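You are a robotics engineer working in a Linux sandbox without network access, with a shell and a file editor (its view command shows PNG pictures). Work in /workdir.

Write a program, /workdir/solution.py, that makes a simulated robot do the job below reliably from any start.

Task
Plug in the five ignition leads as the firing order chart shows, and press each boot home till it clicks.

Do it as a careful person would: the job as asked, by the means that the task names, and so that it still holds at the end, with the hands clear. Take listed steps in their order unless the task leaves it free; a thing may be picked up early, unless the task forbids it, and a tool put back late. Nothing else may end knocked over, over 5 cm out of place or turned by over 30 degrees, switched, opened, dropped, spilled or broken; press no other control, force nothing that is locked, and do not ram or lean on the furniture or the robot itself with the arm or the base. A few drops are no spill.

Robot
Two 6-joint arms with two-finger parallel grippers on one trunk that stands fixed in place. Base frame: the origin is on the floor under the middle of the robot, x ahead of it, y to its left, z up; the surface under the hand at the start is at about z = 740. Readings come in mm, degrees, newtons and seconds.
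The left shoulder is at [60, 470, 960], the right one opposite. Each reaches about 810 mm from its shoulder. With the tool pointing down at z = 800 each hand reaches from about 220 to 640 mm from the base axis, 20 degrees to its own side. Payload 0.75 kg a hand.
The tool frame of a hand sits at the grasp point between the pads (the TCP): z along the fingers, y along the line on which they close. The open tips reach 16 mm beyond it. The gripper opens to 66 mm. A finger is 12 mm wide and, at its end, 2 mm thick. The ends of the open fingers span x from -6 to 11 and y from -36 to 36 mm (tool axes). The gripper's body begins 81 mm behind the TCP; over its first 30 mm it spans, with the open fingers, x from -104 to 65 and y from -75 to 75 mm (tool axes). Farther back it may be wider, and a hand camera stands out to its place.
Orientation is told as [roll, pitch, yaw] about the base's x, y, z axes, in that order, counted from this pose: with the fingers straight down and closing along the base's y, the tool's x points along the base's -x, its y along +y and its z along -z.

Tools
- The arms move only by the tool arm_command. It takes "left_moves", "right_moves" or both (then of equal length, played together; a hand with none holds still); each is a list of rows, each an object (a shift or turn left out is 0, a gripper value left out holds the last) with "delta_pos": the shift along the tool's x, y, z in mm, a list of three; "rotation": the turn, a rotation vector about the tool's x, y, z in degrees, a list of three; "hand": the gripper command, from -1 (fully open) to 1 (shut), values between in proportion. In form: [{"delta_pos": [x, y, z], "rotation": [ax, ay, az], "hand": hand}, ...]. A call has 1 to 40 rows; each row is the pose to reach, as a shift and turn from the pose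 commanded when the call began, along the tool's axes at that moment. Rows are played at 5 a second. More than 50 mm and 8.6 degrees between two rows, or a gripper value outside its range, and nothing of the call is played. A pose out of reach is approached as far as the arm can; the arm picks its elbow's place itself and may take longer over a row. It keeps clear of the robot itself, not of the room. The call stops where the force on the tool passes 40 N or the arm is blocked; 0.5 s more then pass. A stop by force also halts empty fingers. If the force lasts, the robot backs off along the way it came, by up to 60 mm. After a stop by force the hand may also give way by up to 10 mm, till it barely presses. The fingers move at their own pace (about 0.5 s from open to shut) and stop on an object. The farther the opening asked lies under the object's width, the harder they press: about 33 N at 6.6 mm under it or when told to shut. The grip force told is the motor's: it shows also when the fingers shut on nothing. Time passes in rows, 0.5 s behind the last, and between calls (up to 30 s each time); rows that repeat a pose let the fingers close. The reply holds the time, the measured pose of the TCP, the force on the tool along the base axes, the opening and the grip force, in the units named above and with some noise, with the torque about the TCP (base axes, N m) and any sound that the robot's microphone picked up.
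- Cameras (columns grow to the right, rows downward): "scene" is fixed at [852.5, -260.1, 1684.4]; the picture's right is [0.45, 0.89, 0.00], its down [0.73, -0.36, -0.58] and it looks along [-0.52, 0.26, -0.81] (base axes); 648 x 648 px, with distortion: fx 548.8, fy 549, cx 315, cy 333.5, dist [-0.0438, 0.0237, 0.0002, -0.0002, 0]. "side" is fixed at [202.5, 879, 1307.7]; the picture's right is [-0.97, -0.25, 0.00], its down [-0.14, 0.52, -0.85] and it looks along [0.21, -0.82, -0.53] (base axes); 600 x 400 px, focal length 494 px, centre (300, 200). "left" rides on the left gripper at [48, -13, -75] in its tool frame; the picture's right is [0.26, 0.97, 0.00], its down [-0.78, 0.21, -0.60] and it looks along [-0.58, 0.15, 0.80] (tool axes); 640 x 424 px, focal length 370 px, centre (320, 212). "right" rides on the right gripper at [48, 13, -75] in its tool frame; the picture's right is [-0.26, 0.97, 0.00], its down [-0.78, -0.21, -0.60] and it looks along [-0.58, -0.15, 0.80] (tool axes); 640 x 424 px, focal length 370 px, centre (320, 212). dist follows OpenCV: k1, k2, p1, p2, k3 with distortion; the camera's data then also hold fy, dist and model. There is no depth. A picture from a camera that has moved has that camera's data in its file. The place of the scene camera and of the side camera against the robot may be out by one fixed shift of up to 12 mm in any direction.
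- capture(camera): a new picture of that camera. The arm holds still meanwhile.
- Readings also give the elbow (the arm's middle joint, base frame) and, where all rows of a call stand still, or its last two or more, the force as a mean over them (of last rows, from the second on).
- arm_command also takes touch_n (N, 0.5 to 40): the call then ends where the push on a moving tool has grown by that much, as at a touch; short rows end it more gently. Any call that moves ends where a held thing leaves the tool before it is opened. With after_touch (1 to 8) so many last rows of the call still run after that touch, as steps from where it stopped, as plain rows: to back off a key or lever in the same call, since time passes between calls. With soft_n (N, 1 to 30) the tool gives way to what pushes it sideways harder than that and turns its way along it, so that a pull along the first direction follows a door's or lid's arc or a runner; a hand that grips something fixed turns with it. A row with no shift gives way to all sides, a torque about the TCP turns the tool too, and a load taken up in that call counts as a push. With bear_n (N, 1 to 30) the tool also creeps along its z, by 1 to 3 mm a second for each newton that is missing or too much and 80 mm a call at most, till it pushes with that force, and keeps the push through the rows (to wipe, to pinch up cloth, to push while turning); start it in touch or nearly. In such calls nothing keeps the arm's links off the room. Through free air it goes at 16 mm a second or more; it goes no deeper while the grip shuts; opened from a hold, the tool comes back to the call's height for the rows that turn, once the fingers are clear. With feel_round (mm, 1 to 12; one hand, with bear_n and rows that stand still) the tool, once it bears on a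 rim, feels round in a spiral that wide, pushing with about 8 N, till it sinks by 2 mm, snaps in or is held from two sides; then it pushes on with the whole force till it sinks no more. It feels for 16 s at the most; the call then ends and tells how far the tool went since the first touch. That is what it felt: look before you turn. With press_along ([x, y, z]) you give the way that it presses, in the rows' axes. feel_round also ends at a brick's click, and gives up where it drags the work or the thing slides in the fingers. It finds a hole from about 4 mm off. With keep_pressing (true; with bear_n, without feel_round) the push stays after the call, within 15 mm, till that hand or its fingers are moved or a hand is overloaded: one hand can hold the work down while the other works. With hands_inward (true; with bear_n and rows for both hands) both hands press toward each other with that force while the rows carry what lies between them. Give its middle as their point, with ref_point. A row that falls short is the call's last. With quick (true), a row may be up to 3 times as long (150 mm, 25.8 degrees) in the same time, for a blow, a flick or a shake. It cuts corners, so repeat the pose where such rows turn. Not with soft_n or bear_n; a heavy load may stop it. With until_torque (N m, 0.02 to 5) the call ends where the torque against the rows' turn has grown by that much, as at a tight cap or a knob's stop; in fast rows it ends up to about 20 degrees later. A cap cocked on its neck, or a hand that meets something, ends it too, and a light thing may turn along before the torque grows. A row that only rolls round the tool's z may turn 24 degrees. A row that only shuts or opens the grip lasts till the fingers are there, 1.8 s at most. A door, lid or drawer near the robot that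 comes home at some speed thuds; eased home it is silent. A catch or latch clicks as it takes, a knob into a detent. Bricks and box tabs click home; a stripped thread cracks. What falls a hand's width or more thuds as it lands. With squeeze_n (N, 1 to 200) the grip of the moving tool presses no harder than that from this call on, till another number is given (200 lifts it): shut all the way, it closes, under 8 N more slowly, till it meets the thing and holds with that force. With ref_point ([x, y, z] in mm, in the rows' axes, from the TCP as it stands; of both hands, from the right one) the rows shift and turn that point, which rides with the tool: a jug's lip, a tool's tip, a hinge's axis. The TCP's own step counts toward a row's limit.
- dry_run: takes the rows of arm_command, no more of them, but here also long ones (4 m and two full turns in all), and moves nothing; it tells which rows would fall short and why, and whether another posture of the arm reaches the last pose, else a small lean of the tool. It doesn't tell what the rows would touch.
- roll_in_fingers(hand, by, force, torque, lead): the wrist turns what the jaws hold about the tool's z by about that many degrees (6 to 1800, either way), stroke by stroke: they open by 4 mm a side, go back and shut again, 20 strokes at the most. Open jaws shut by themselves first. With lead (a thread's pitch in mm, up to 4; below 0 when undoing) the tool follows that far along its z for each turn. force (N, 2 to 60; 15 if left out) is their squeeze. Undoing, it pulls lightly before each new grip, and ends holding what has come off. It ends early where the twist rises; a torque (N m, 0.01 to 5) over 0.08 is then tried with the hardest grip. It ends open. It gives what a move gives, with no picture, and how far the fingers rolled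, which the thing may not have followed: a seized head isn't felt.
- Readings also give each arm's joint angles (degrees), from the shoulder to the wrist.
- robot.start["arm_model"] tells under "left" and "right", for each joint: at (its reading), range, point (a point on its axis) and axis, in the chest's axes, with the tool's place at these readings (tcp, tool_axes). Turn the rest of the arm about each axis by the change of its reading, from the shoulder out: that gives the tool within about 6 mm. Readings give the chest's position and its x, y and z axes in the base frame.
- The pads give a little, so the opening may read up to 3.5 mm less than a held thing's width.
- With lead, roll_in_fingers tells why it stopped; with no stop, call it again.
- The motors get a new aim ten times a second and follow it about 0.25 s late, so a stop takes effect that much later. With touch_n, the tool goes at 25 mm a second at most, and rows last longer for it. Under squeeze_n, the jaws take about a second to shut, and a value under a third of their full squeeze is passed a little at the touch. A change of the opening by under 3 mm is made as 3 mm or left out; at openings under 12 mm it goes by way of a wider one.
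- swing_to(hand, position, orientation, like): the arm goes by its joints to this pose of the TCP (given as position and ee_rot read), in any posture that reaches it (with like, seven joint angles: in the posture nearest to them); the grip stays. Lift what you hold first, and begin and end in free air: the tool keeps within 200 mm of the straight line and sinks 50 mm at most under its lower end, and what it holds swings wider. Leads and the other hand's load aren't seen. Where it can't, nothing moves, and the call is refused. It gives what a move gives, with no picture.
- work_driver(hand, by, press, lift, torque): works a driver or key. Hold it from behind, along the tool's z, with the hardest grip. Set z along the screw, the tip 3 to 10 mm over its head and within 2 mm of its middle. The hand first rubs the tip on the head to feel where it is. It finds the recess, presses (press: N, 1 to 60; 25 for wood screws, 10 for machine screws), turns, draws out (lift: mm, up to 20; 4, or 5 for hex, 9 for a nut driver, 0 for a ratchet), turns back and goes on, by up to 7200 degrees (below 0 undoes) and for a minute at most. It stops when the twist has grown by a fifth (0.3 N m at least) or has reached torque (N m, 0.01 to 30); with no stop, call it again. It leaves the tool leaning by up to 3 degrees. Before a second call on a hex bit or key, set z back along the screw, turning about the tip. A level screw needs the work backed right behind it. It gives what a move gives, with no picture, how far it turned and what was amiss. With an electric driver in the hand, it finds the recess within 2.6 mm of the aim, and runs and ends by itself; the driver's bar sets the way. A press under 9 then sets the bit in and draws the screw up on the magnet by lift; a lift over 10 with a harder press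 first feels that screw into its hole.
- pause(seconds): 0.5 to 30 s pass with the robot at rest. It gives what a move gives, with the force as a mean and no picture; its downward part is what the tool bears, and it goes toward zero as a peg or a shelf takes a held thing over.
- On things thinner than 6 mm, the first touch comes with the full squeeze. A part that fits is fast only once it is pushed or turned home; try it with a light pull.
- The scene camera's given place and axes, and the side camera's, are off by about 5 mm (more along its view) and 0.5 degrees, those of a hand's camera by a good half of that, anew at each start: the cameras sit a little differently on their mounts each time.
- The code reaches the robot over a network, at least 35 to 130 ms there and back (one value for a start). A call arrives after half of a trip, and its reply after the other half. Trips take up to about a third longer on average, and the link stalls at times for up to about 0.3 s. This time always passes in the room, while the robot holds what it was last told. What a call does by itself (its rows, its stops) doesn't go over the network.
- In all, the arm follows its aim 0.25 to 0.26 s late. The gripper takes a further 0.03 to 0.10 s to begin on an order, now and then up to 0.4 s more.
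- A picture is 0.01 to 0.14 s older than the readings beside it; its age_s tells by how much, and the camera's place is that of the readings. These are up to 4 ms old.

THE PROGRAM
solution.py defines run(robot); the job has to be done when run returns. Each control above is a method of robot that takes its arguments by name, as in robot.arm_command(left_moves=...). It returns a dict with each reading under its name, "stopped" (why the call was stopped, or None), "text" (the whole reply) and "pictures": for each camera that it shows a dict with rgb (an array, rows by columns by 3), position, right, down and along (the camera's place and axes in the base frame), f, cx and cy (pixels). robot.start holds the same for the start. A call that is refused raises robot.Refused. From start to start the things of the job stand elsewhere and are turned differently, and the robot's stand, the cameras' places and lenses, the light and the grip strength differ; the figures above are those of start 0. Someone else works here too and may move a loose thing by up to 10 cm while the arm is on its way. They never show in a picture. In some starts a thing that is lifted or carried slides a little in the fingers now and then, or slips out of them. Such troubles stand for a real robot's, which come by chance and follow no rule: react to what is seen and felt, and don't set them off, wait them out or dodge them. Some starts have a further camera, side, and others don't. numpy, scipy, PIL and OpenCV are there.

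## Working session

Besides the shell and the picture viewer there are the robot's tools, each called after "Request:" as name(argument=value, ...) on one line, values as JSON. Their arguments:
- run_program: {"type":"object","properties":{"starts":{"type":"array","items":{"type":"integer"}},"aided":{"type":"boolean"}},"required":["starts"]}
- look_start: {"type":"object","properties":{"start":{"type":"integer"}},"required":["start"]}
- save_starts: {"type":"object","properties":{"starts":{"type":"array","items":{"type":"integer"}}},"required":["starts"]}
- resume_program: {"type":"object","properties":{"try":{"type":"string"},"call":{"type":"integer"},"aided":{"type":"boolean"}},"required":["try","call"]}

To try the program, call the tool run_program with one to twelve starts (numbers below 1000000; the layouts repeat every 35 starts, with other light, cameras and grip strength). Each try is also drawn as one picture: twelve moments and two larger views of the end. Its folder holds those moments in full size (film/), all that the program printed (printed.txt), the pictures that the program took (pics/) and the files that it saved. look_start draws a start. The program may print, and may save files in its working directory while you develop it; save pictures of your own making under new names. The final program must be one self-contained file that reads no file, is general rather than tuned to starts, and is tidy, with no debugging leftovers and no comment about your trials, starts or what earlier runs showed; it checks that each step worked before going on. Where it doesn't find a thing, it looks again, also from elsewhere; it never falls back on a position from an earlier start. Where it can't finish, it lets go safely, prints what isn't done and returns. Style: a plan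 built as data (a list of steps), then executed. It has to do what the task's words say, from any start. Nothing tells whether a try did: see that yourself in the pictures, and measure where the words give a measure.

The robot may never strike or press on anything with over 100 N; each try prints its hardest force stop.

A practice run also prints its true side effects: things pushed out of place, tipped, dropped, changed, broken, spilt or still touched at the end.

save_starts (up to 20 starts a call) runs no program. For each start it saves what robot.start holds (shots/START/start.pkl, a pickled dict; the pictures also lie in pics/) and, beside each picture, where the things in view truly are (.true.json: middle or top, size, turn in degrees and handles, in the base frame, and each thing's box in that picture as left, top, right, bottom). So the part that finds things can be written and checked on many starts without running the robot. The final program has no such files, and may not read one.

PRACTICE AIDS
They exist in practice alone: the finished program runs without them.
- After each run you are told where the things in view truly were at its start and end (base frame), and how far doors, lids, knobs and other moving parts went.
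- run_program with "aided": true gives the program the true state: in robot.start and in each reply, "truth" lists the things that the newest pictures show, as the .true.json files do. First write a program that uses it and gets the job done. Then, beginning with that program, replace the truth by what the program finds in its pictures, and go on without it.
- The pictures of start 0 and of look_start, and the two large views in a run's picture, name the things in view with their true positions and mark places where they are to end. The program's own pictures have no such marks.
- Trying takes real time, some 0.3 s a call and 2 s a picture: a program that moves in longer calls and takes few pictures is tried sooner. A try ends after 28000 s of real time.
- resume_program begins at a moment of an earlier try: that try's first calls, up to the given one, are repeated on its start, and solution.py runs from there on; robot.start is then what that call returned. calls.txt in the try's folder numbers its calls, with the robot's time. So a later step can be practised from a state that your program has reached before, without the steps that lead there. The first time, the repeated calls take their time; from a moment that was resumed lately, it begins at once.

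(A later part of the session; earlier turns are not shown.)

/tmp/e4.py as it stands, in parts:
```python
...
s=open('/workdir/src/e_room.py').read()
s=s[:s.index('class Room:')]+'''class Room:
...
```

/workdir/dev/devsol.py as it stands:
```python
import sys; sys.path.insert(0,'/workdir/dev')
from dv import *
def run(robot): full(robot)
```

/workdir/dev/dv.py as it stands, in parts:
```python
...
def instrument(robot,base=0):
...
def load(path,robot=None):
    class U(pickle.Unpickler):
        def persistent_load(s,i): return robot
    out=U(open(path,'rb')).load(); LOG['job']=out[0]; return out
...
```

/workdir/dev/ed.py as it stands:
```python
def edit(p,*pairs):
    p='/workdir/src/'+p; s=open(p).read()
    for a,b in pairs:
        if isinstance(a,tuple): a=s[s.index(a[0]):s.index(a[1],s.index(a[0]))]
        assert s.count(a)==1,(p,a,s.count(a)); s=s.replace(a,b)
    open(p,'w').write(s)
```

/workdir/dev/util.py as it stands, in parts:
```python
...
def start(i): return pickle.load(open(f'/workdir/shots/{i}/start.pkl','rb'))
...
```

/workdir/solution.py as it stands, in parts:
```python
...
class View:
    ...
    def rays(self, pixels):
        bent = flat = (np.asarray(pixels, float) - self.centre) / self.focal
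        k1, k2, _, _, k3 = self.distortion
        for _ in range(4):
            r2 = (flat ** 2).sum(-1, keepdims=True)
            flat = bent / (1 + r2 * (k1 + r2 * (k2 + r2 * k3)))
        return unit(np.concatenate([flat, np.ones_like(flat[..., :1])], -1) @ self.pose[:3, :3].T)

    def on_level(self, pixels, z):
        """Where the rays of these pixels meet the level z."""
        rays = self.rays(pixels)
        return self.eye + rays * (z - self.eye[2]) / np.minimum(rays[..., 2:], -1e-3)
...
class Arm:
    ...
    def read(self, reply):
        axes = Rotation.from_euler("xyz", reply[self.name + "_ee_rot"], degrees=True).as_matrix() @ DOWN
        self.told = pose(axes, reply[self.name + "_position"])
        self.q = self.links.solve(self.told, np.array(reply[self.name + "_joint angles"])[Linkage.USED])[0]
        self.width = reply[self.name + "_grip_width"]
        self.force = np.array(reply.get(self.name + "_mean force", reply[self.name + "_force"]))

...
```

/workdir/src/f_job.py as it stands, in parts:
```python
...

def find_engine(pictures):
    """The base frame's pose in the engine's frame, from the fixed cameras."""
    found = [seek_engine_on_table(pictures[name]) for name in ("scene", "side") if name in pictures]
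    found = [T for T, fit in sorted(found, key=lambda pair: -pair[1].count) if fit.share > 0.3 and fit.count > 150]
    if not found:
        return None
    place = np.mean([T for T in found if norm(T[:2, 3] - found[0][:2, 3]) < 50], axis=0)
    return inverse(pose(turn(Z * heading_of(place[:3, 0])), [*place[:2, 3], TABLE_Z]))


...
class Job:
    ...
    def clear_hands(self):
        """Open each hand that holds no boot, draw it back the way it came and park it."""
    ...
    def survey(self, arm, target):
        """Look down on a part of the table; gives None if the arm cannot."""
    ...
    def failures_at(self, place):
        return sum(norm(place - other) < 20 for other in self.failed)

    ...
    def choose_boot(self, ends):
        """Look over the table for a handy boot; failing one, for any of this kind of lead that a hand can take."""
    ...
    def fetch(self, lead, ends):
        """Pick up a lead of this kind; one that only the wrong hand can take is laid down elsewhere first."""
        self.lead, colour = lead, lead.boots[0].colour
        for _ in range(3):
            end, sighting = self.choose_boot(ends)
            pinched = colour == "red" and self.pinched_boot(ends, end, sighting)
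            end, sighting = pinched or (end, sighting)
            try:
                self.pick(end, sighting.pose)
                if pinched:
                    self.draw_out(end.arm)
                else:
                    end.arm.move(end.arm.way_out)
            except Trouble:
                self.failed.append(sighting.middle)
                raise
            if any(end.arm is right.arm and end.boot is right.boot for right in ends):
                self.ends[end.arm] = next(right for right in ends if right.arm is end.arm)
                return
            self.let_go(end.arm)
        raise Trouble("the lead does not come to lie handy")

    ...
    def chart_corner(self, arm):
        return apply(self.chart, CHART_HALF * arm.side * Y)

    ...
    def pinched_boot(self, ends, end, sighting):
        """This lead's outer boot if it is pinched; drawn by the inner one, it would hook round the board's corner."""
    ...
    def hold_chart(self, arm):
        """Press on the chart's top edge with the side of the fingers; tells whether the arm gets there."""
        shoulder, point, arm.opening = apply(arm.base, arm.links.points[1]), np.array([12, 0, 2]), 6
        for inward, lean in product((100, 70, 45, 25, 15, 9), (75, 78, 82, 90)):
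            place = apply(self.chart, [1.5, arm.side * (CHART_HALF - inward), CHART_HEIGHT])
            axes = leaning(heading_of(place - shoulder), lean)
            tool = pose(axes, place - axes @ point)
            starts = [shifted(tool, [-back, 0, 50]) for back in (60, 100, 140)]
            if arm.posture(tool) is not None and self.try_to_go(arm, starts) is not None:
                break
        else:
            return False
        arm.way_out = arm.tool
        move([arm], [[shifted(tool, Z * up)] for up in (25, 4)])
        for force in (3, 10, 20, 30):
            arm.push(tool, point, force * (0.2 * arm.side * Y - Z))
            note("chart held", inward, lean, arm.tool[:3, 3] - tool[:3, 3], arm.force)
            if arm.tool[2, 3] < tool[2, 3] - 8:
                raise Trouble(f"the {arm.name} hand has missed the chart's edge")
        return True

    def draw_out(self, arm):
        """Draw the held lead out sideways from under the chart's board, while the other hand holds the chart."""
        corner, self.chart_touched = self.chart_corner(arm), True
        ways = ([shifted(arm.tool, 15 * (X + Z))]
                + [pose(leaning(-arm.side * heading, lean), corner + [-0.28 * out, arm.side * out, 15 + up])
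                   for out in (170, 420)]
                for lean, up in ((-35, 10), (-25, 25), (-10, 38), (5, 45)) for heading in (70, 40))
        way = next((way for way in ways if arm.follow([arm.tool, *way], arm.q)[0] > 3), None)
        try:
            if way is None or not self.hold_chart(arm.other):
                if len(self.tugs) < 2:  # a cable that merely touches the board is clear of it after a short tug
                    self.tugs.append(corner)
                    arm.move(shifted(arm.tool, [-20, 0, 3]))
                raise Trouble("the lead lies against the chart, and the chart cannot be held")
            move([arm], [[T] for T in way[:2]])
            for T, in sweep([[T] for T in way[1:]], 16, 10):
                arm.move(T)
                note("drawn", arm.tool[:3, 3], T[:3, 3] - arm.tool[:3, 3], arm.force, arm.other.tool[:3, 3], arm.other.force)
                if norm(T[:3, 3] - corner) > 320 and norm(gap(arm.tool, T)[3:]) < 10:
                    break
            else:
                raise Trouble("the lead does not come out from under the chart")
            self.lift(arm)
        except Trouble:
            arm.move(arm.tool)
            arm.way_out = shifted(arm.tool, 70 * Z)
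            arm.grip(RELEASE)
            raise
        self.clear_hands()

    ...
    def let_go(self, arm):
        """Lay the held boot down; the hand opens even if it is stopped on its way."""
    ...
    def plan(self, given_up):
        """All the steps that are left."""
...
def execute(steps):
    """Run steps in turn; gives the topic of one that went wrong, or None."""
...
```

```bash
cd /workdir/dev && cat sv.py; python3 sv.py 064_start122 '42,43,45,46,47,49' .62; cat exp_chart.py resume_chart.py steps_chart.py | head -80
```

```text
import sys; from dv import *; from util import sheet
d='/workdir/runs/'+sys.argv[1]; V=views(d); k=float(sys.argv[3]) if len(sys.argv)>3 else .7
idx=eval('np.r_['+sys.argv[2]+']')
ims=[]
for i in idx:
    im=cv2.resize(V[i][2],None,fx=k,fy=k,interpolation=cv2.INTER_AREA); cv2.putText(im,str(V[i][0]),(4,18),0,.6,(255,255,0),2); ims.append(im)
sheet(ims,min(len(ims),max(2,int(2.3/k))),'a')
import sys; sys.path.insert(0,'/workdir/dev')
from dv import *
def run(robot):
    run_,call=('037_start58',153) if robot.start['time']<300 else ('037_start52',223)
    robot=instrument(robot,call); job,=load(f'/workdir/runs/{run_}/st/s{call}.st',robot); job.draws=0; job.views=[]
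    job.chart={**pickle.load(open('/workdir/dev/charts0.pk','rb')),**pickle.load(open('/workdir/dev/charts1.pk','rb'))}['/workdir/runs/'+run_]
    lg=Job.let_go; F=job.chart; sol.SLANT=0.0
    def stop(self,arm):
        lg(self,next(a for a in self.arms if a.boot)); robot.capture(camera='scene'); self.find_chart(); print('moved',fmt(apply(self.chart,150*Z)-apply(F,150*Z))); raise Cap
    Job.let_go=stop; Job.join=lambda s,e: stop(s,0)
    steps=job.plan([]); name=next(s.topic for s in steps if s.action.__name__ in('fetch',))
    try: execute([s for s in steps if s.topic in(name,'the hands')])
    except Cap: pass
import sys; sys.path.insert(0,'/workdir/dev')
from dv import *
def run(robot):
    run_,call=('037_start58',153) if robot.start['time']<300 else ('037_start52',223)
    robot=instrument(robot,call); job,=load(f'/workdir/runs/{run_}/st/s{call}.st',robot)
    job.chart={**pickle.load(open('/workdir/dev/charts0.pk','rb')),**pickle.load(open('/workdir/dev/charts1.pk','rb'))}['/workdir/runs/'+run_]
    job.tugs=0
    for k in range(4):
        steps=job.plan([]); name=next(s.topic for s in steps if s.action.__name__ in('fetch','join','approach','unplug'))
        if execute([s for s in steps if s.topic in(name,'the hands')]) is None: break
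import sys; sys.path.insert(0,'/workdir/dev')
from dv import *
def run(robot):
    run_,call=('037_start52',223)
    robot=instrument(robot,call); job,=load(f'/workdir/runs/{run_}/st/s{call}.st',robot); job.tugs=0
    job.chart={**pickle.load(open('/workdir/dev/charts0.pk','rb')),**pickle.load(open('/workdir/dev/charts1.pk','rb'))}['/workdir/runs/'+run_]
    def draw_out(self,arm):
        corner=self.chart_corner(arm)
        ways = ([shifted(arm.tool, 15 * (X + Z))]
                + [pose(leaning(-arm.side * heading, lean), corner + [-0.3 * out, arm.side * out, 15 + up])
                   for out in (170, 340)] for lean, up in ((-35, 12), (-25, 25), (-10, 38), (5, 45)) for heading in (70, 40))
        way = next((way for way in ways if arm.follow([arm.tool, *way], arm.q)[0] > 3), None)
        self.hold_chart(arm.other); robot.capture(camera='scene'); save('held',job)
        for T in [way[0],blend(way[0],way[1],.5),way[1]]+[blend(way[1],way[2],k/8) for k in range(1,9)]:
            arm.move(T); robot.capture(camera='scene'); print(fmt(arm.tool[:3,3]),fmt(arm.force),fmt(apply(inverse(job.chart),apply(arm.other.tool,[12,0,2]))),fmt(arm.other.force))
        raise Cap
    Job.draw_out=draw_out
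    steps=job.plan([]); name=next(s.topic for s in steps if s.action.__name__ in('fetch',))
    try: execute([s for s in steps if s.topic in(name,'the hands')])
    except Cap: pass
```

View /workdir/v/a.png

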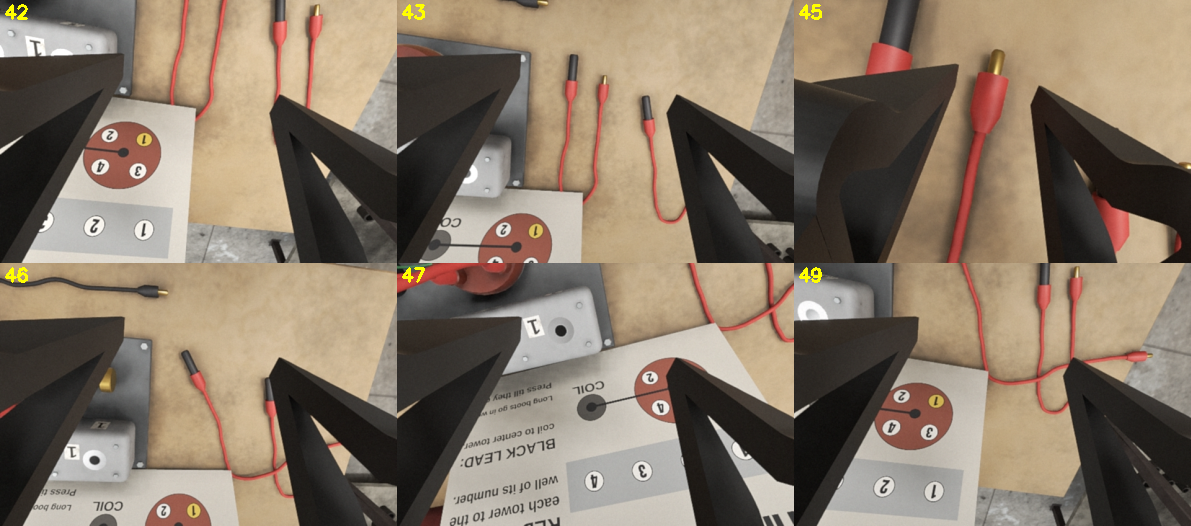

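```bash
cd /workdir && sed -n '812,830p;975,1030p' dev/final.py; cat dev/rec.py; ls runs/064_start122/st | tr '\n' ' '
```

```text
        """Degrees to spare before a joint limit, the stretched elbow or the straight wrist."""
        return min((q - self.range[:, 0]).min() - 2, (self.range[:, 1] - q).min() - 2, q[2] - 24, q[4] - 9)

    def lead(self, q, way, push):
        """How far the soft joints' commands must lead to bear the arm, move it this way and push so."""
        T, points, axes = self.chain(q)
        middles = np.array([points[0], 0.3 * points[1] + 0.7 * points[2], *(points[2:5] + points[3:]) / 2,
                            apply(T, [-12, 0, -100])])

        def torques(places, forces):
            return np.einsum("jkd,jd->jk", np.cross(places - points[:, None], forces), axes) / 1000

        weight = np.triu(torques(middles, np.outer(self.MASSES, 9.81 * Z))).sum(1)
        pushing = torques(apply(T, push[0])[None], T[:3, :3] @ push[1])[:, 0]
        friction = self.FRICTION + [0, 0.09 * abs(weight[1] + pushing[1]), 0, 0, 0, 0]
        return self.GIVE * (weight + pushing) + way * friction


class Arm:
                for step in (gap(self.command, T) for T in commands)]

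    def command_for(self, q, way=0, push=NO_PUSH):
        """What to command so that the joints, moving this way (-1 to 1 each), come to q."""
        trim = self.trim[0] * (1 - way) / 2 + self.trim[1] * (1 + way) / 2
        return self.links.tool(q + self.links.lead(q, way, push) + trim)

    def bold_command(self, q, way):
        """The command that makes up for as much of the friction as the slab allows."""
        commands = (self.command_for(q, share * way) for share in (1, 0.7, 0.4))
        return next((T for T in commands if self.slab_gap(T, self.opening) > 0), self.command_for(q))

    def commands_along(self, path):
        """The commands that lead through these joint angles and come to rest at the last."""
        if len(path) > 3:
            path[-1:] = [path[-1] + share * (path[-2] - path[-1]) for share in (0.4, 0.1, 0)]
        ways = np.clip(np.diff(path, axis=0) / 0.04, -1, 1)
        self.way, self.aim = ways[-1], path[-1]
        commands = [self.bold_command(q, way) for q, way in zip(path[1:], ways)]
        return commands + [commands[-1]] * 2 + [self.command_for(path[-1])]

    def play(self, commands):
        play([self], [[T] for T in commands])

    def move(self, goal):
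        move([self], [[goal]])

    def settle(self, goal, within=0.6, point=(0, 0, 0)):
        """Move to the goal and correct what friction leaves, until this point of the tool is there."""
        for _ in range(6):
            self.move(goal)
            if norm(apply(self.tool, point) - apply(goal, point)) < within:
                break
            miss = np.clip(self.aim - self.q, -0.4, 0.4)
            self.trim = np.clip(self.trim + 0.8 * miss * [self.way < -0.5, self.way > 0.5], -0.5, 0.5)

    def push(self, goal, point, force):
        """Command a pose close by, and this force at a point of the tool."""
        q = self.joints_for(goal)[0]
        way = np.clip((self.joints_for(shifted(goal, 10 * unit(force)))[0] - q) / 0.3, -1, 1)
        self.play([self.command_for(q, way, (point, goal[:3, :3].T @ force))] * 3)

    def swing(self, q):
        """Go by the joints; afterwards the commanded pose is known exactly."""
        self.command, self.in_step = self.command_for(q), True
        angles = Rotation.from_matrix(self.command[:3, :3] @ DOWN).as_euler("xyz", degrees=True)
        self.call("swing_to", hand=self.name, position=self.command[:3, 3].tolist(), orientation=angles.tolist(),
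                  like=np.insert(q, 2, 0).tolist())

    def grip(self, opening):
        self.opening, self.boot = opening, None
        self.play([self.command] * 5)

    def rest(self, seconds=0.5):
        self.call("pause", seconds=seconds)

"""Development wrapper: records replies, logs to a file, saves and restores state for resumed tries."""
import pickle, os, sys, time, numpy as np
np.set_printoptions(suppress=True,linewidth=220,precision=2)
class Rec:
    def __init__(s,robot):
        s._r=robot; s.start=robot.start; s.Refused=robot.Refused; s.n=0; s.f=open('rec.pk','wb'); s.last=robot.start; s.truth=robot.start.get('truth')
        pickle.dump(('start',{},{k:v for k,v in robot.start.items() if k!='pictures'}),s.f)
    def __getattr__(s,name):
        def call(**kw):
            s.n+=1
            r=getattr(s._r,name)(**kw); pickle.dump((name,kw,{k:v for k,v in r.items() if k not in('pictures','text')}),s.f); s.f.flush(); s.last=r
            if r.get('truth') is not None: s.truth=r['truth']
            ex={k:v for k,v in r.items() if not k.startswith(('left_','right_','left joints','right joints','chest','text','pictures','time','truth','taken')) and v}
            ex={k:v for k,v in ex.items() if not k.startswith(('stopped in','stops so','all rows','dry'))}
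            if ex and name!='dry_run': print(f'  [{s.n} {name}]',str(ex)[:230])
            return r
        return call
def tolog(): sys.stdout=open('log.txt','w',buffering=1)
def load(d):
    out=[]
    with open(d+'/rec.pk','rb') as f:
        while True:
            try: out.append(pickle.load(f))
            except Exception: return out
def save_state(arms,extra=None,name='state.pk'):
    pickle.dump(([dict(a.__dict__,robot=None) for a in arms],extra),open(name,'wb'))
def load_state(path,robot,cls):
    S=pickle.load(open(path,'rb'))
    D,extra=S if isinstance(S,tuple) else (S,None)
    arms=[]
    for d in D:
        a=cls.__new__(cls); a.trim=np.zeros((2,6)); a.__dict__.update(d); a.robot=robot; arms.append(a)
    return arms,extra
s103.st s106.st s108.st s135.st s145.st s165.st s169.st s2.st s200.st s22.st s229.st s262.st s268.st s292.st s294.st s309.st s342.st s346.st s368.st s373.st s375.st s388.st s39.st s410.st s419.st s439.st s442.st s474.st s48.st s493.st s526.st s528.st s564.st s566.st s606.st s608.st s674.st s676.st s70.st s714.st s716.st s74.st s774.st s776.st s839.st s841.st s888.st s890.st 
```

```bash
cd /workdir && cat > dev/exp_draw.py <<'E'
import sys; sys.path.insert(0,'/workdir/dev')
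from dv import *
def chart_truth(robot,tag):
    for cam in ('scene','side','left','right'):
        try: t=robot.capture(camera=cam).get('truth') or []
        except Exception: continue
        c=[x for x in t if 'chart' in x['name']]
        if c: print('TRUTH',tag,cam,c[0]['centre'],{k:v for k,v in c[0].items() if 'turn' in k or 'yaw' in k}); return
    print('TRUTH',tag,None)
def run(robot):
    t=robot.start['time']; table=eval(open('/workdir/dev/exp.txt').read())
    run_,call=min(table['at'],key=lambda a:abs(a[2]-t))[:2]
    robot=instrument(robot,call); job,=load(f'/workdir/runs/{run_}/st/s{call}.st',robot)
    draw=Job.draw_out
    def draw_out(self,arm):
        try: draw(self,arm)
        except Trouble as e:
            print('TROUBLE',e); self.clear_hands()
        if arm.boot: self.let_go(arm)
        self.survey(arm,self.chart_corner(arm)[:2]+[60,-60*arm.side]); chart_truth(robot,'after')
        raise Cap
    Job.draw_out=draw_out
    steps=job.plan([]); step=next(s for s in steps if s.action.__name__=='fetch')
    try: execute([step])
    except Cap: pass
E
for s in 122 157 192 227 163 198 233; do grep -a -B8 "pinch " runs/064_start$s/log.txt | grep -a "fetch" | head -1; done
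cp dev/exp_draw.py solution.py
echo "{'at':[('064_start122',229,418)]}" > dev/exp.txt
cd dev && python3 - <<'E'
from ed import edit
edit('f_job.py',('for force in (3, 10, 20, 30):','for force in (3, 10, 20, 32, 44):'))
E
sh build.sh
```

```text
== red lead 2 fetch call 229 t=418 cpu=54
== red lead 2 fetch call 247 t=462 cpu=50
== red lead 2 fetch call 223 t=419 cpu=52
== red lead 2 fetch call 237 t=422 cpu=52
== red lead 4 fetch call 121 t=248 cpu=40
== red lead 4 fetch call 133 t=266 cpu=41
== red lead 3 fetch call 42 t=80 cpu=31
```

Request:
resume_program(try="runs/064_start122", call=229, aided=true)

```text
start 122: the program ran to its end; ended at 514 s after 44 calls; force stops 0; side effects: none; picture: runs/065_start122/film.png
truly, at the start (base frame, mm): red ignition lead middle [531.0, 514.0, 744.0]; red short boot middle [405.0, 499.0, 748.0], turned 108.0 degrees; red long boot middle [410.0, 446.0, 749.0], turned 108.0 degrees; red ignition lead middle [498.0, 339.0, 746.0]; red short boot middle [374.0, 363.0, 748.0], turned 91.0 degrees; red long boot middle [363.0, 311.0, 749.0], turned 90.0 degrees; red ignition lead middle [442.0, -242.0, 744.0]; red short boot middle [326.0, -193.0, 748.0], turned 79.0 degrees; red long boot middle [304.0, -242.0, 749.0], turned 78.0 degrees; red ignition lead middle [477.0, -457.0, 744.0]; red short boot middle [382.0, -374.0, 748.0], turned 60.0 degrees; red long boot middle [346.0, -413.0, 749.0], turned 60.0 degrees; black ignition lead middle [268.0, 86.0, 744.0]; black short boot middle [263.0, 243.0, 748.0], turned 2.0 degrees; black short boot middle [274.0, -71.0, 748.0], turned -178.0 degrees
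truly, at the end (base frame, mm): red ignition lead middle [531.0, 516.0, 744.0]; red short boot middle [405.0, 499.0, 748.0], turned 109.0 degrees; red long boot middle [410.0, 450.0, 749.0], turned 109.0 degrees; red ignition lead middle [482.0, 427.0, 748.0]; red short boot middle [342.0, 375.0, 749.0], turned 103.0 degrees; red long boot middle [453.0, 290.0, 749.0], turned 148.0 degrees; red ignition lead middle [471.0, 70.0, 952.0]; red short boot middle [424.0, 136.0, 843.0], turned 105.0 degrees; red long boot middle [508.0, 8.0, 811.0], turned 81.0 degrees; red ignition lead middle [468.0, 1.0, 949.0]; red short boot middle [424.0, 84.0, 843.0], turned 108.0 degrees; red long boot middle [508.0, -78.0, 811.0], turned 90.0 degrees; black ignition lead middle [268.0, 86.0, 744.0]; black short boot middle [263.0, 243.0, 748.0], turned 2.0 degrees; black short boot middle [274.0, -71.0, 748.0], turned -178.0 degrees; firing order chart middle [671.0, 157.0, 873.0], turned -93.0 degrees
```

```bash
cd /workdir; grep -a "^drawn\|chart held\|TR\|stopped" runs/065_start122/log.txt | cut -c1-170
```

```text
chart held 15 78 [ 0.29 -0.63 4.12] [12.84 10.13 0.75]
chart held 15 78 [ 0.46 -1.26 -2.17] [7.16 8.44 4.79]
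chart held 15 78 [-0.04 -1.22 -2.53] [1.16 4.37 9.59]
chart held 15 78 [-0.54 -2.7 -2.76] [ 7.47 7.91 15.27]
chart held 15 78 [-1.7 -3.79 -2.95] [ 6.82 9.21 20.08]
drawn [116.71 426.32 30.57] [-0.38 0.65 0.73] [ 5.7 -1.7 -3.2] [ 326.08 -163.72 274.56] [-1.6 2.4 18.7]
drawn [114.09 434.97 30.98] [-1.88 6.71 0.32] [ 3.4 -3.1 -1.3] [ 326.08 -163.82 274.56] [-1.3 2.4 18.6]
drawn [112.25 441.96 31.58] [-4.16 14.42 -0.28] [ 2.2 -3.6 -0.8] [ 326.08 -163.92 274.56] [-2.1 2. 19.5]
drawn [111.05 446.73 30.43] [-7.07 24.36 0.87] [10. -8.3 -1.8] [ 326.18 -164.11 274.56] [-2.5 2.5 19.1]
drawn [110.64 450.22 31.36] [-10.79 35.57 -0.06] [ 1.8 -10.8 -0.1] [ 326.12 -164.04 274.67] [-1.6 3. 20.1]
drawn [108.11 459.58 28.87] [-12.38 40.92 2.43] [ 1.5 -13.5 -1.9] [ 325.67 -163.28 274.96] [-2.3 2.9 19.3]
drawn [106.62 472.97 30.85] [-15. 42.23 0.45] [ 1. -13.4 -0.6] [ 324.37 -161.35 275.27] [-1.8 2.6 19. ]
drawn [104.53 477.49 27.9 ] [-17.02 52.41 3.4 ] [ 9.2 -17.9 -2.6] [ 324. -160.88 275.26] [-2.4 2.4 19.7]
drawn [103.04 497.67 31.81] [-19.66 46.94 -0.51] [ 1.5 -15.3 0. ] [ 320.83 -156.14 275.36] [-2.6 4.1 19.2]
drawn [103.23 500.96 29.74] [-23.96 58.36 1.56] [ 1.3 -18.7 1.2] [ 320.42 -155.41 275.47] [-0.9 4. 18.9]
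drawn [ 77.45 577.03 35.14] [-2.3 -3. -3.84] [2. 0.7 0. ] [ 318.65 -152.91 275.67] [-2.7 3.2 20.4]
v5@272 TRUTH after scene [671.0, 157.0, 873.0] {'yaw': -93.0}
```

```bash
cd /workdir/dev && python3 - <<'E'
from ed import edit
edit('f_job.py',('corner + [-0.28 * out,','corner + [SLANT * out,'),('def find_engine(pictures):','SLANT = 0.0\n\n\ndef find_engine(pictures):'))
E
sh build.sh; echo "{'at':[('064_start122',229,418),('064_start157',247,462),('064_start192',223,419),('064_start227',237,422),('064_start163',121,248),('064_start198',133,266),('064_start233',42,80)]}" > exp.txt
sed -i "s/run_,call=min(table\['at'\],key=lambda a:abs(a\[2\]-t))\[:2\]/run_,call=min(table['at'],key=lambda a:abs(rec.load('\/workdir\/runs\/'+a[0])[a[1]][2]['time']-t))[:2]/" exp_draw.py; cp exp_draw.py ../solution.py; grep -n "run_,call" ../solution.py
```

```text
12:    run_,call=min(table['at'],key=lambda a:abs(rec.load('/workdir/runs/'+a[0])[a[1]][2]['time']-t))[:2]
```

Request:
resume_program(try="runs/064_start122", call=229, aided=true)

```text
start 122: the program ran to its end; ended at 501 s after 42 calls; force stops 0; side effects: none; picture: runs/066_start122/film.png
truly, at the start (base frame, mm): red ignition lead middle [531.0, 514.0, 744.0]; red short boot middle [405.0, 499.0, 748.0], turned 108.0 degrees; red long boot middle [410.0, 446.0, 749.0], turned 108.0 degrees; red ignition lead middle [498.0, 339.0, 746.0]; red short boot middle [374.0, 363.0, 748.0], turned 91.0 degrees; red long boot middle [363.0, 311.0, 749.0], turned 90.0 degrees; red ignition lead middle [442.0, -242.0, 744.0]; red short boot middle [326.0, -193.0, 748.0], turned 79.0 degrees; red long boot middle [304.0, -242.0, 749.0], turned 78.0 degrees; red ignition lead middle [477.0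, -457.0, 744.0]; red short boot middle [382.0, -374.0, 748.0], turned 60.0 degrees; red long boot middle [346.0, -413.0, 749.0], turned 60.0 degrees; black ignition lead middle [268.0, 86.0, 744.0]; black short boot middle [263.0, 243.0, 748.0], turned 2.0 degrees; black short boot middle [274.0, -71.0, 748.0], turned -178.0 degrees
truly, at the end (base frame, mm): red ignition lead middle [531.0, 514.0, 744.0]; red short boot middle [405.0, 499.0, 748.0], turned 109.0 degrees; red long boot middle [410.0, 446.0, 749.0], turned 108.0 degrees; red ignition lead middle [584.0, 422.0, 747.0]; red short boot middle [587.0, 618.0, 749.0], turned -3.0 degrees; red long boot middle [424.0, 311.0, 749.0], turned 104.0 degrees; red ignition lead middle [471.0, 70.0, 952.0]; red short boot middle [424.0, 136.0, 843.0], turned 105.0 degrees; red long boot middle [508.0, 8.0, 811.0], turned 81.0 degrees; red ignition lead middle [468.0, 1.0, 949.0]; red short boot middle [424.0, 84.0, 843.0], turned 108.0 degrees; red long boot middle [508.0, -78.0, 811.0], turned 90.0 degrees; black ignition lead middle [268.0, 86.0, 744.0]; black short boot middle [263.0, 243.0, 748.0], turned 2.0 degrees; black short boot middle [274.0, -71.0, 748.0], turned -178.0 degrees; firing order chart middle [695.0, 169.0, 873.0], turned -97.0 degrees
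```

```bash
cd /workdir; grep -a "^drawn\|chart held\|TR\|stopped" runs/066_start122/log.txt | cut -c1-170
```

```text
chart held 15 78 [ 0.99 -1.31 4.34] [11.82 9.27 1.17]
chart held 15 78 [ 1.71 -2.07 -2.04] [11.8 11.28 5.96]
chart held 15 78 [ 0.81 -2.29 -2.43] [0.61 3.07 8.98]
chart held 15 78 [-0.48 -3.03 -2.81] [ 7.55 9.77 15.53]
chart held 15 78 [-0.35 -4.86 -3.05] [ 9.88 10.7 20.26]
drawn [169.03 429.65 31.54] [-0.98 -1.76 -0.24] [-2.8 0. -1.3] [ 328.41 -166.97 274.67] [ 2.4 4.9 19.9]
drawn [167.78 439.87 29.2 ] [0.26 3.64 2.1 ] [-4.4 -0.8 -0.5] [ 328.41 -167.07 274.67] [ 1.9 4.3 20.3]
drawn [171.12 447.16 30.7 ] [-3.08 11.98 0.6 ] [ 7.3 -2.8 -2.4] [ 328.5 -167.27 274.77] [ 1.2 5. 19.9]
drawn [172.05 453.97 29.29] [-4.01 20.79 2.01] [ 2.5 -5.6 -2.4] [ 328.78 -167.55 274.77] [ 2.6 4.7 19.6]
drawn [173.59 461.21 29.68] [-5.54 29.18 1.62] [-7.3 -6.9 -0.3] [ 329. -168.08 274.86] [ 2. 4. 20.7]
drawn [177.43 466.98 29.38] [-9.39 39.04 1.92] [-2.3 -9.4 0.4] [ 329.19 -168.17 274.77] [ 1.8 4.4 20.5]
drawn [181.49 472.74 27.88] [-13.45 48.9 3.42] [ 6.4 -11.9 -2.2] [ 329.28 -168.37 274.87] [ 1.1 4.6 20.4]
drawn [185.67 477.8 28.31] [-17.62 59.46 2.99] [ 8.9 -14.6 -1.2] [ 328.97 -167.83 274.98] [ 1.4 3.5 19.6]
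drawn [186.2 493.86 28.42] [-18.16 59.03 2.88] [ 6.1 -14.8 -1.3] [ 326.95 -164.8 275.26] [ 1.9 4.6 19.9]
drawn [191.56 496.42 27.23] [-23.52 72.09 4.07] [ 13.6 -17.6 -1.5] [ 326.73 -164.46 275.26] [ 1. 4.8 20.1]
  [260 arm_command] {'stopped': 'stopped in row 6 (left hand): the arm was blocked; the commanded pose is now the measured one'}
TROUBLE the left arm was stopped: stopped in row 6 (left hand): the arm was blocked; the commanded pose is now the measured one
v5@270 TRUTH after scene [695.0, 169.0, 873.0] {'yaw': -97.0}
```

```bash
cd /workdir/dev && sed -i 's/^SLANT = .*/SLANT = -0.48/' ../src/f_job.py && sh build.sh
```

```text
(no output)
```

Request:
resume_program(try="runs/064_start122", call=229, aided=true)

```text
start 122: the program ran to its end; ended at 509 s after 42 calls; force stops 0; side effects: spark lead a on the floor; spark lead b on the floor; picture: runs/067_start122/film.png
truly, at the start (base frame, mm): red ignition lead middle [531.0, 514.0, 744.0]; red short boot middle [405.0, 499.0, 748.0], turned 108.0 degrees; red long boot middle [410.0, 446.0, 749.0], turned 108.0 degrees; red ignition lead middle [498.0, 339.0, 746.0]; red short boot middle [374.0, 363.0, 748.0], turned 91.0 degrees; red long boot middle [363.0, 311.0, 749.0], turned 90.0 degrees; red ignition lead middle [442.0, -242.0, 744.0]; red short boot middle [326.0, -193.0, 748.0], turned 79.0 degrees; red long boot middle [304.0, -242.0, 749.0], turned 78.0 degrees; red ignition lead middle [477.0, -457.0, 744.0]; red short boot middle [382.0, -374.0, 748.0], turned 60.0 degrees; red long boot middle [346.0, -413.0, 749.0], turned 60.0 degrees; black ignition lead middle [268.0, 86.0, 744.0]; black short boot middle [263.0, 243.0, 748.0], turned 2.0 degrees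; black short boot middle [274.0, -71.0, 748.0], turned -178.0 degrees
truly, at the end (base frame, mm): red ignition lead middle [427.0, 820.0, 7.0]; red short boot middle [544.0, 749.0, 9.0], turned 60.0 degrees; red long boot middle [453.0, 678.0, 9.0], turned 24.0 degrees; red ignition lead middle [478.0, 432.0, 744.0]; red short boot middle [340.0, 375.0, 749.0], turned 115.0 degrees; red long boot middle [458.0, 291.0, 749.0], turned 151.0 degrees; red ignition lead middle [471.0, 70.0, 952.0]; red short boot middle [424.0, 136.0, 843.0], turned 105.0 degrees; red long boot middle [508.0, 8.0, 811.0], turned 81.0 degrees; red ignition lead middle [468.0, 1.0, 949.0]; red short boot middle [424.0, 84.0, 843.0], turned 108.0 degrees; red long boot middle [508.0, -78.0, 811.0], turned 90.0 degrees; black ignition lead middle [268.0, 86.0, 744.0]; black short boot middle [263.0, 243.0, 748.0], turned 2.0 degrees; black short boot middle [274.0, -71.0, 748.0], turned -178.0 degrees; firing order chart middle [668.0, 149.0, 873.0], turned -92.0 degrees
```

```bash
cd /workdir; grep -a "^drawn\|chart held\|TR\|stopped" runs/067_start122/log.txt | cut -c1-170
```

```text
chart held 15 78 [ 0.48 -0.61 -1.85] [17.43 15.16 -0.35]
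chart held 15 78 [ 0.37 -1.08 -1.98] [5.04 4.42 4.25]
chart held 15 78 [-0.46 -1.12 -2.25] [ 8.73 8.38 10.92]
chart held 15 78 [-1.9 -1.91 -2.73] [ 4.09 6.59 15.1 ]
chart held 15 78 [-1.88 -3.38 -2.82] [10.33 12.03 20.66]
drawn [ 82.56 419.66 32.38] [-2.78 6.5 -1.08] [ 5.4 -2.5 -0.4] [ 325.93 -163.63 274.68] [ 5. 10.7 20.4]
drawn [ 77.83 426.92 32.62] [-4.72 13.12 -1.32] [ 6.5 -5.4 -0.9] [ 325.62 -163.22 274.68] [ 7. 11.2 21.2]
drawn [ 74.17 432.75 32.95] [-7.73 21.18 -1.65] [ 2.2 -7.6 0.1] [ 325.72 -163.51 274.68] [ 4.8 8.5 19.6]
drawn [ 71.16 438.43 33.19] [-11.39 29.39 -1.89] [ 1.5 -9.6 0.8] [ 325.72 -163.61 274.69] [ 3.7 9.3 20.7]
drawn [ 68.06 446.05 34.53] [-14.96 35.66 -3.23] [ 2.7 -13.7 1.9] [ 325.71 -163.61 274.79] [ 2.7 6.8 19.8]
drawn [ 67.49 459.41 34.86] [-21.05 36.19 -3.56] [ 5.7 -13.7 3. ] [ 325.43 -163.32 274.98] [ 2.8 7.7 21.5]
drawn [ 58.01 475.8 35.4 ] [-18.23 33.69 -4.1 ] [ 1.7 -13.2 3.4] [ 323.64 -160.88 275.3 ] [ 2. 6.6 20.8]
drawn [ 57.43 479.83 35.39] [-24.32 43.54 -4.09] [ 11.7 -17.8 3.8] [ 323.54 -160.78 275.29] [ 2.5 6.7 21. ]
drawn [ 29.96 539.25 35.19] [-3.52 -1.99 -3.89] [2.6 0.8 1.4] [ 321.69 -157.99 275.39] [ 1.4 6.3 20.7]
v5@270 TRUTH after scene [668.0, 149.0, 873.0] {'yaw': -92.0}
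```

View /workdir/runs/067_start122/film.png

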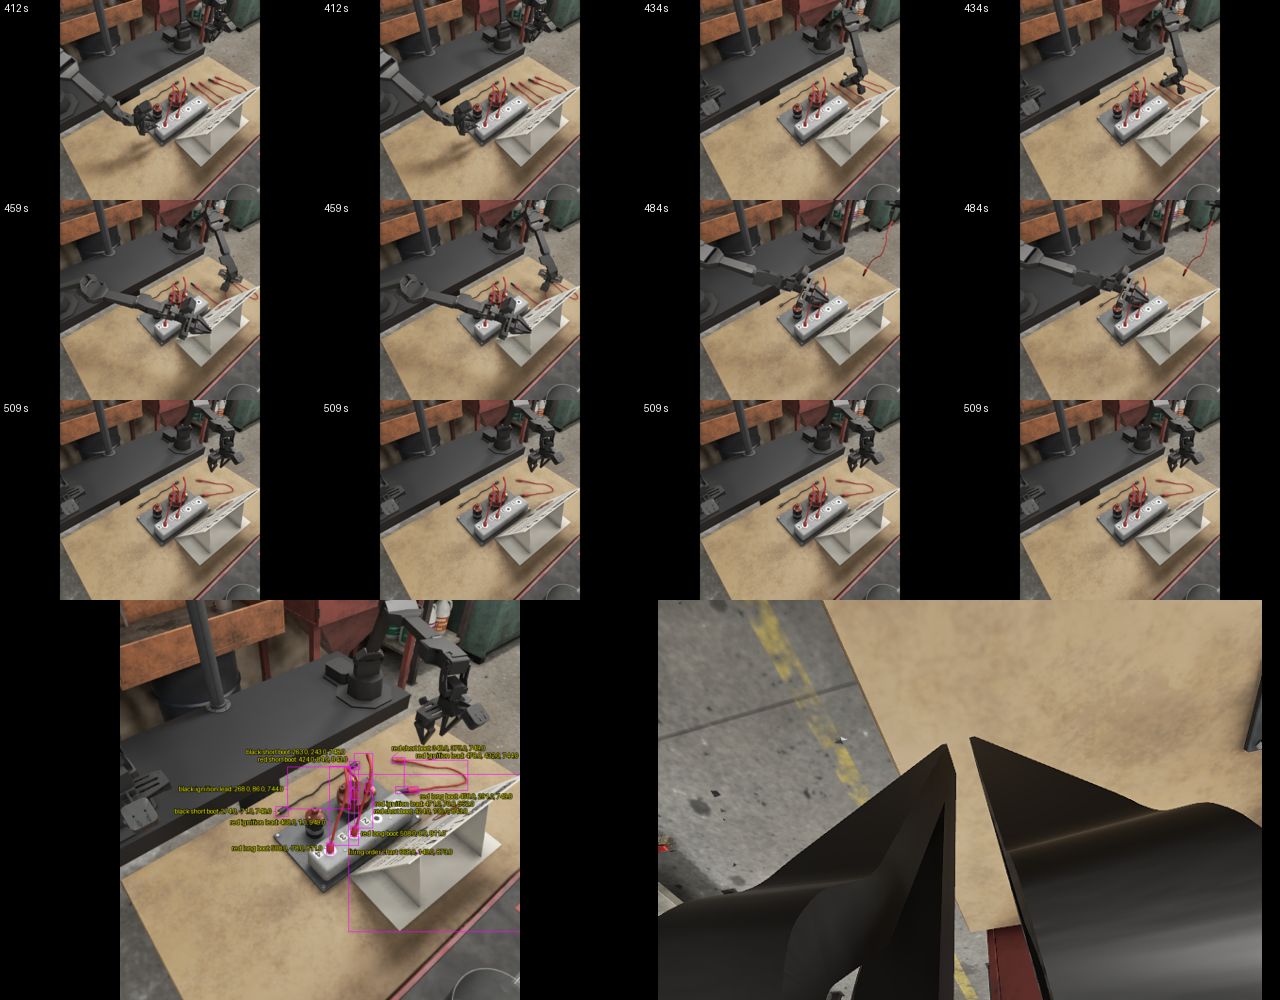

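```bash
cd /workdir && ls runs/067_start122/film runs/067_start122/pics; cat runs/067_start122/calls.txt | tail -32 | tr '\n' ';'; tail -22 runs/067_start122/log.txt | cut -c1-200
```

```text
runs/067_start122/film:
00_412s.png
01_412s.png
02_434s.png
03_434s.png
04_459s.png
05_459s.png
06_484s.png
07_484s.png
08_509s.png
09_509s.png
10_509s.png
11_509s.png

runs/067_start122/pics:
268_left.json
268_left.png
270_left.json
270_left.png
272_left.json
272_left.png
274_left.json
274_left.png
277_left.json
277_left.png
310_left.json
310_left.png
311_scene.json
311_scene.png
240 433.0 s capture;241 434.4 s arm_command;242 436.1 s arm_command;243 444.1 s arm_command;244 449.1 s arm_command;245 450.3 s arm_command;246 451.4 s arm_command;247 452.6 s arm_command;248 453.8 s arm_command;249 454.9 s arm_command;250 459.1 s arm_command;251 460.4 s arm_command;252 461.8 s arm_command;253 463.2 s arm_command;254 464.8 s arm_command;255 466.4 s arm_command;256 467.9 s arm_command;257 469.5 s arm_command;258 471.1 s arm_command;259 472.7 s arm_command;260 476.1 s arm_command;261 479.5 s arm_command;262 484.4 s arm_command;263 490.1 s arm_command;264 495.7 s arm_command;265 499.5 s arm_command;266 501.3 s arm_command;267 502.8 s arm_command;268 505.8 s arm_command;269 509.1 s arm_command;270 509.1 s capture;271 509.2 s capture;chart held 15 78 [-0.46 -1.12 -2.25] [ 8.73 8.38 10.92]
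chart held 15 78 [-1.9 -1.91 -2.73] [ 4.09 6.59 15.1 ]
chart held 15 78 [-1.88 -3.38 -2.82] [10.33 12.03 20.66]
drawn [ 82.56 419.66 32.38] [-2.78 6.5 -1.08] [ 5.4 -2.5 -0.4] [ 325.93 -163.63 274.68] [ 5. 10.7 20.4]
drawn [ 77.83 426.92 32.62] [-4.72 13.12 -1.32] [ 6.5 -5.4 -0.9] [ 325.62 -163.22 274.68] [ 7. 11.2 21.2]
drawn [ 74.17 432.75 32.95] [-7.73 21.18 -1.65] [ 2.2 -7.6 0.1] [ 325.72 -163.51 274.68] [ 4.8 8.5 19.6]
drawn [ 71.16 438.43 33.19] [-11.39 29.39 -1.89] [ 1.5 -9.6 0.8] [ 325.72 -163.61 274.69] [ 3.7 9.3 20.7]
drawn [ 68.06 446.05 34.53] [-14.96 35.66 -3.23] [ 2.7 -13.7 1.9] [ 325.71 -163.61 274.79] [ 2.7 6.8 19.8]
drawn [ 67.49 459.41 34.86] [-21.05 36.19 -3.56] [ 5.7 -13.7 3. ] [ 325.43 -163.32 274.98] [ 2.8 7.7 21.5]
drawn [ 58.01 475.8 35.4 ] [-18.23 33.69 -4.1 ] [ 1.7 -13.2 3.4] [ 323.64 -160.88 275.3 ] [ 2. 6.6 20.8]
drawn [ 57.43 479.83 35.39] [-24.32 43.54 -4.09] [ 11.7 -17.8 3.8] [ 323.54 -160.78 275.29] [ 2.5 6.7 21. ]
drawn [ 29.96 539.25 35.19] [-3.52 -1.99 -3.89] [2.6 0.8 1.4] [ 321.69 -157.99 275.39] [ 1.4 6.3 20.7]
route ['left'] 1 0 92.12
  [260 arm_command] {'heard': 'thud, thud, thud, thud'}
route ['left'] 1 0 64.85
route ['right'] 1 0 166.87
route ['left'] 1 0 119.39
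route ['left'] 1 0 106.12
let go [-48.68 269.69 27.76]
route ['left'] 1 0 72.51
route ['left'] 1 0 75.21
v5@270 TRUTH after scene [668.0, 149.0, 873.0] {'yaw': -92.0}
```

```bash
cd /workdir/dev && python3 - <<'E'
from ed import edit
edit('f_job.py',('corner + [SLANT * out,','corner + [-0.4 * out,'),('SLANT = -0.48\n\n\n',''),
('''        for _ in range(3):
            end, sighting = self.choose_boot(ends)
            pinched = colour == "red" and self.pinched_boot(ends, end, sighting)
''','''        for _ in range(4):
            end, sighting = self.choose_boot(ends)
            pinched = colour == "red" and self.pinched_boot(ends, end, sighting)
            if pinched and not self.failures_at(sighting.middle):
                # Free leads go first, as drawing this one out might sweep them off the table.
                self.failed.append(sighting.middle)
                continue
'''))
E
sh build.sh; cp devsol.py ../solution.py
```

```text
(no output)
```

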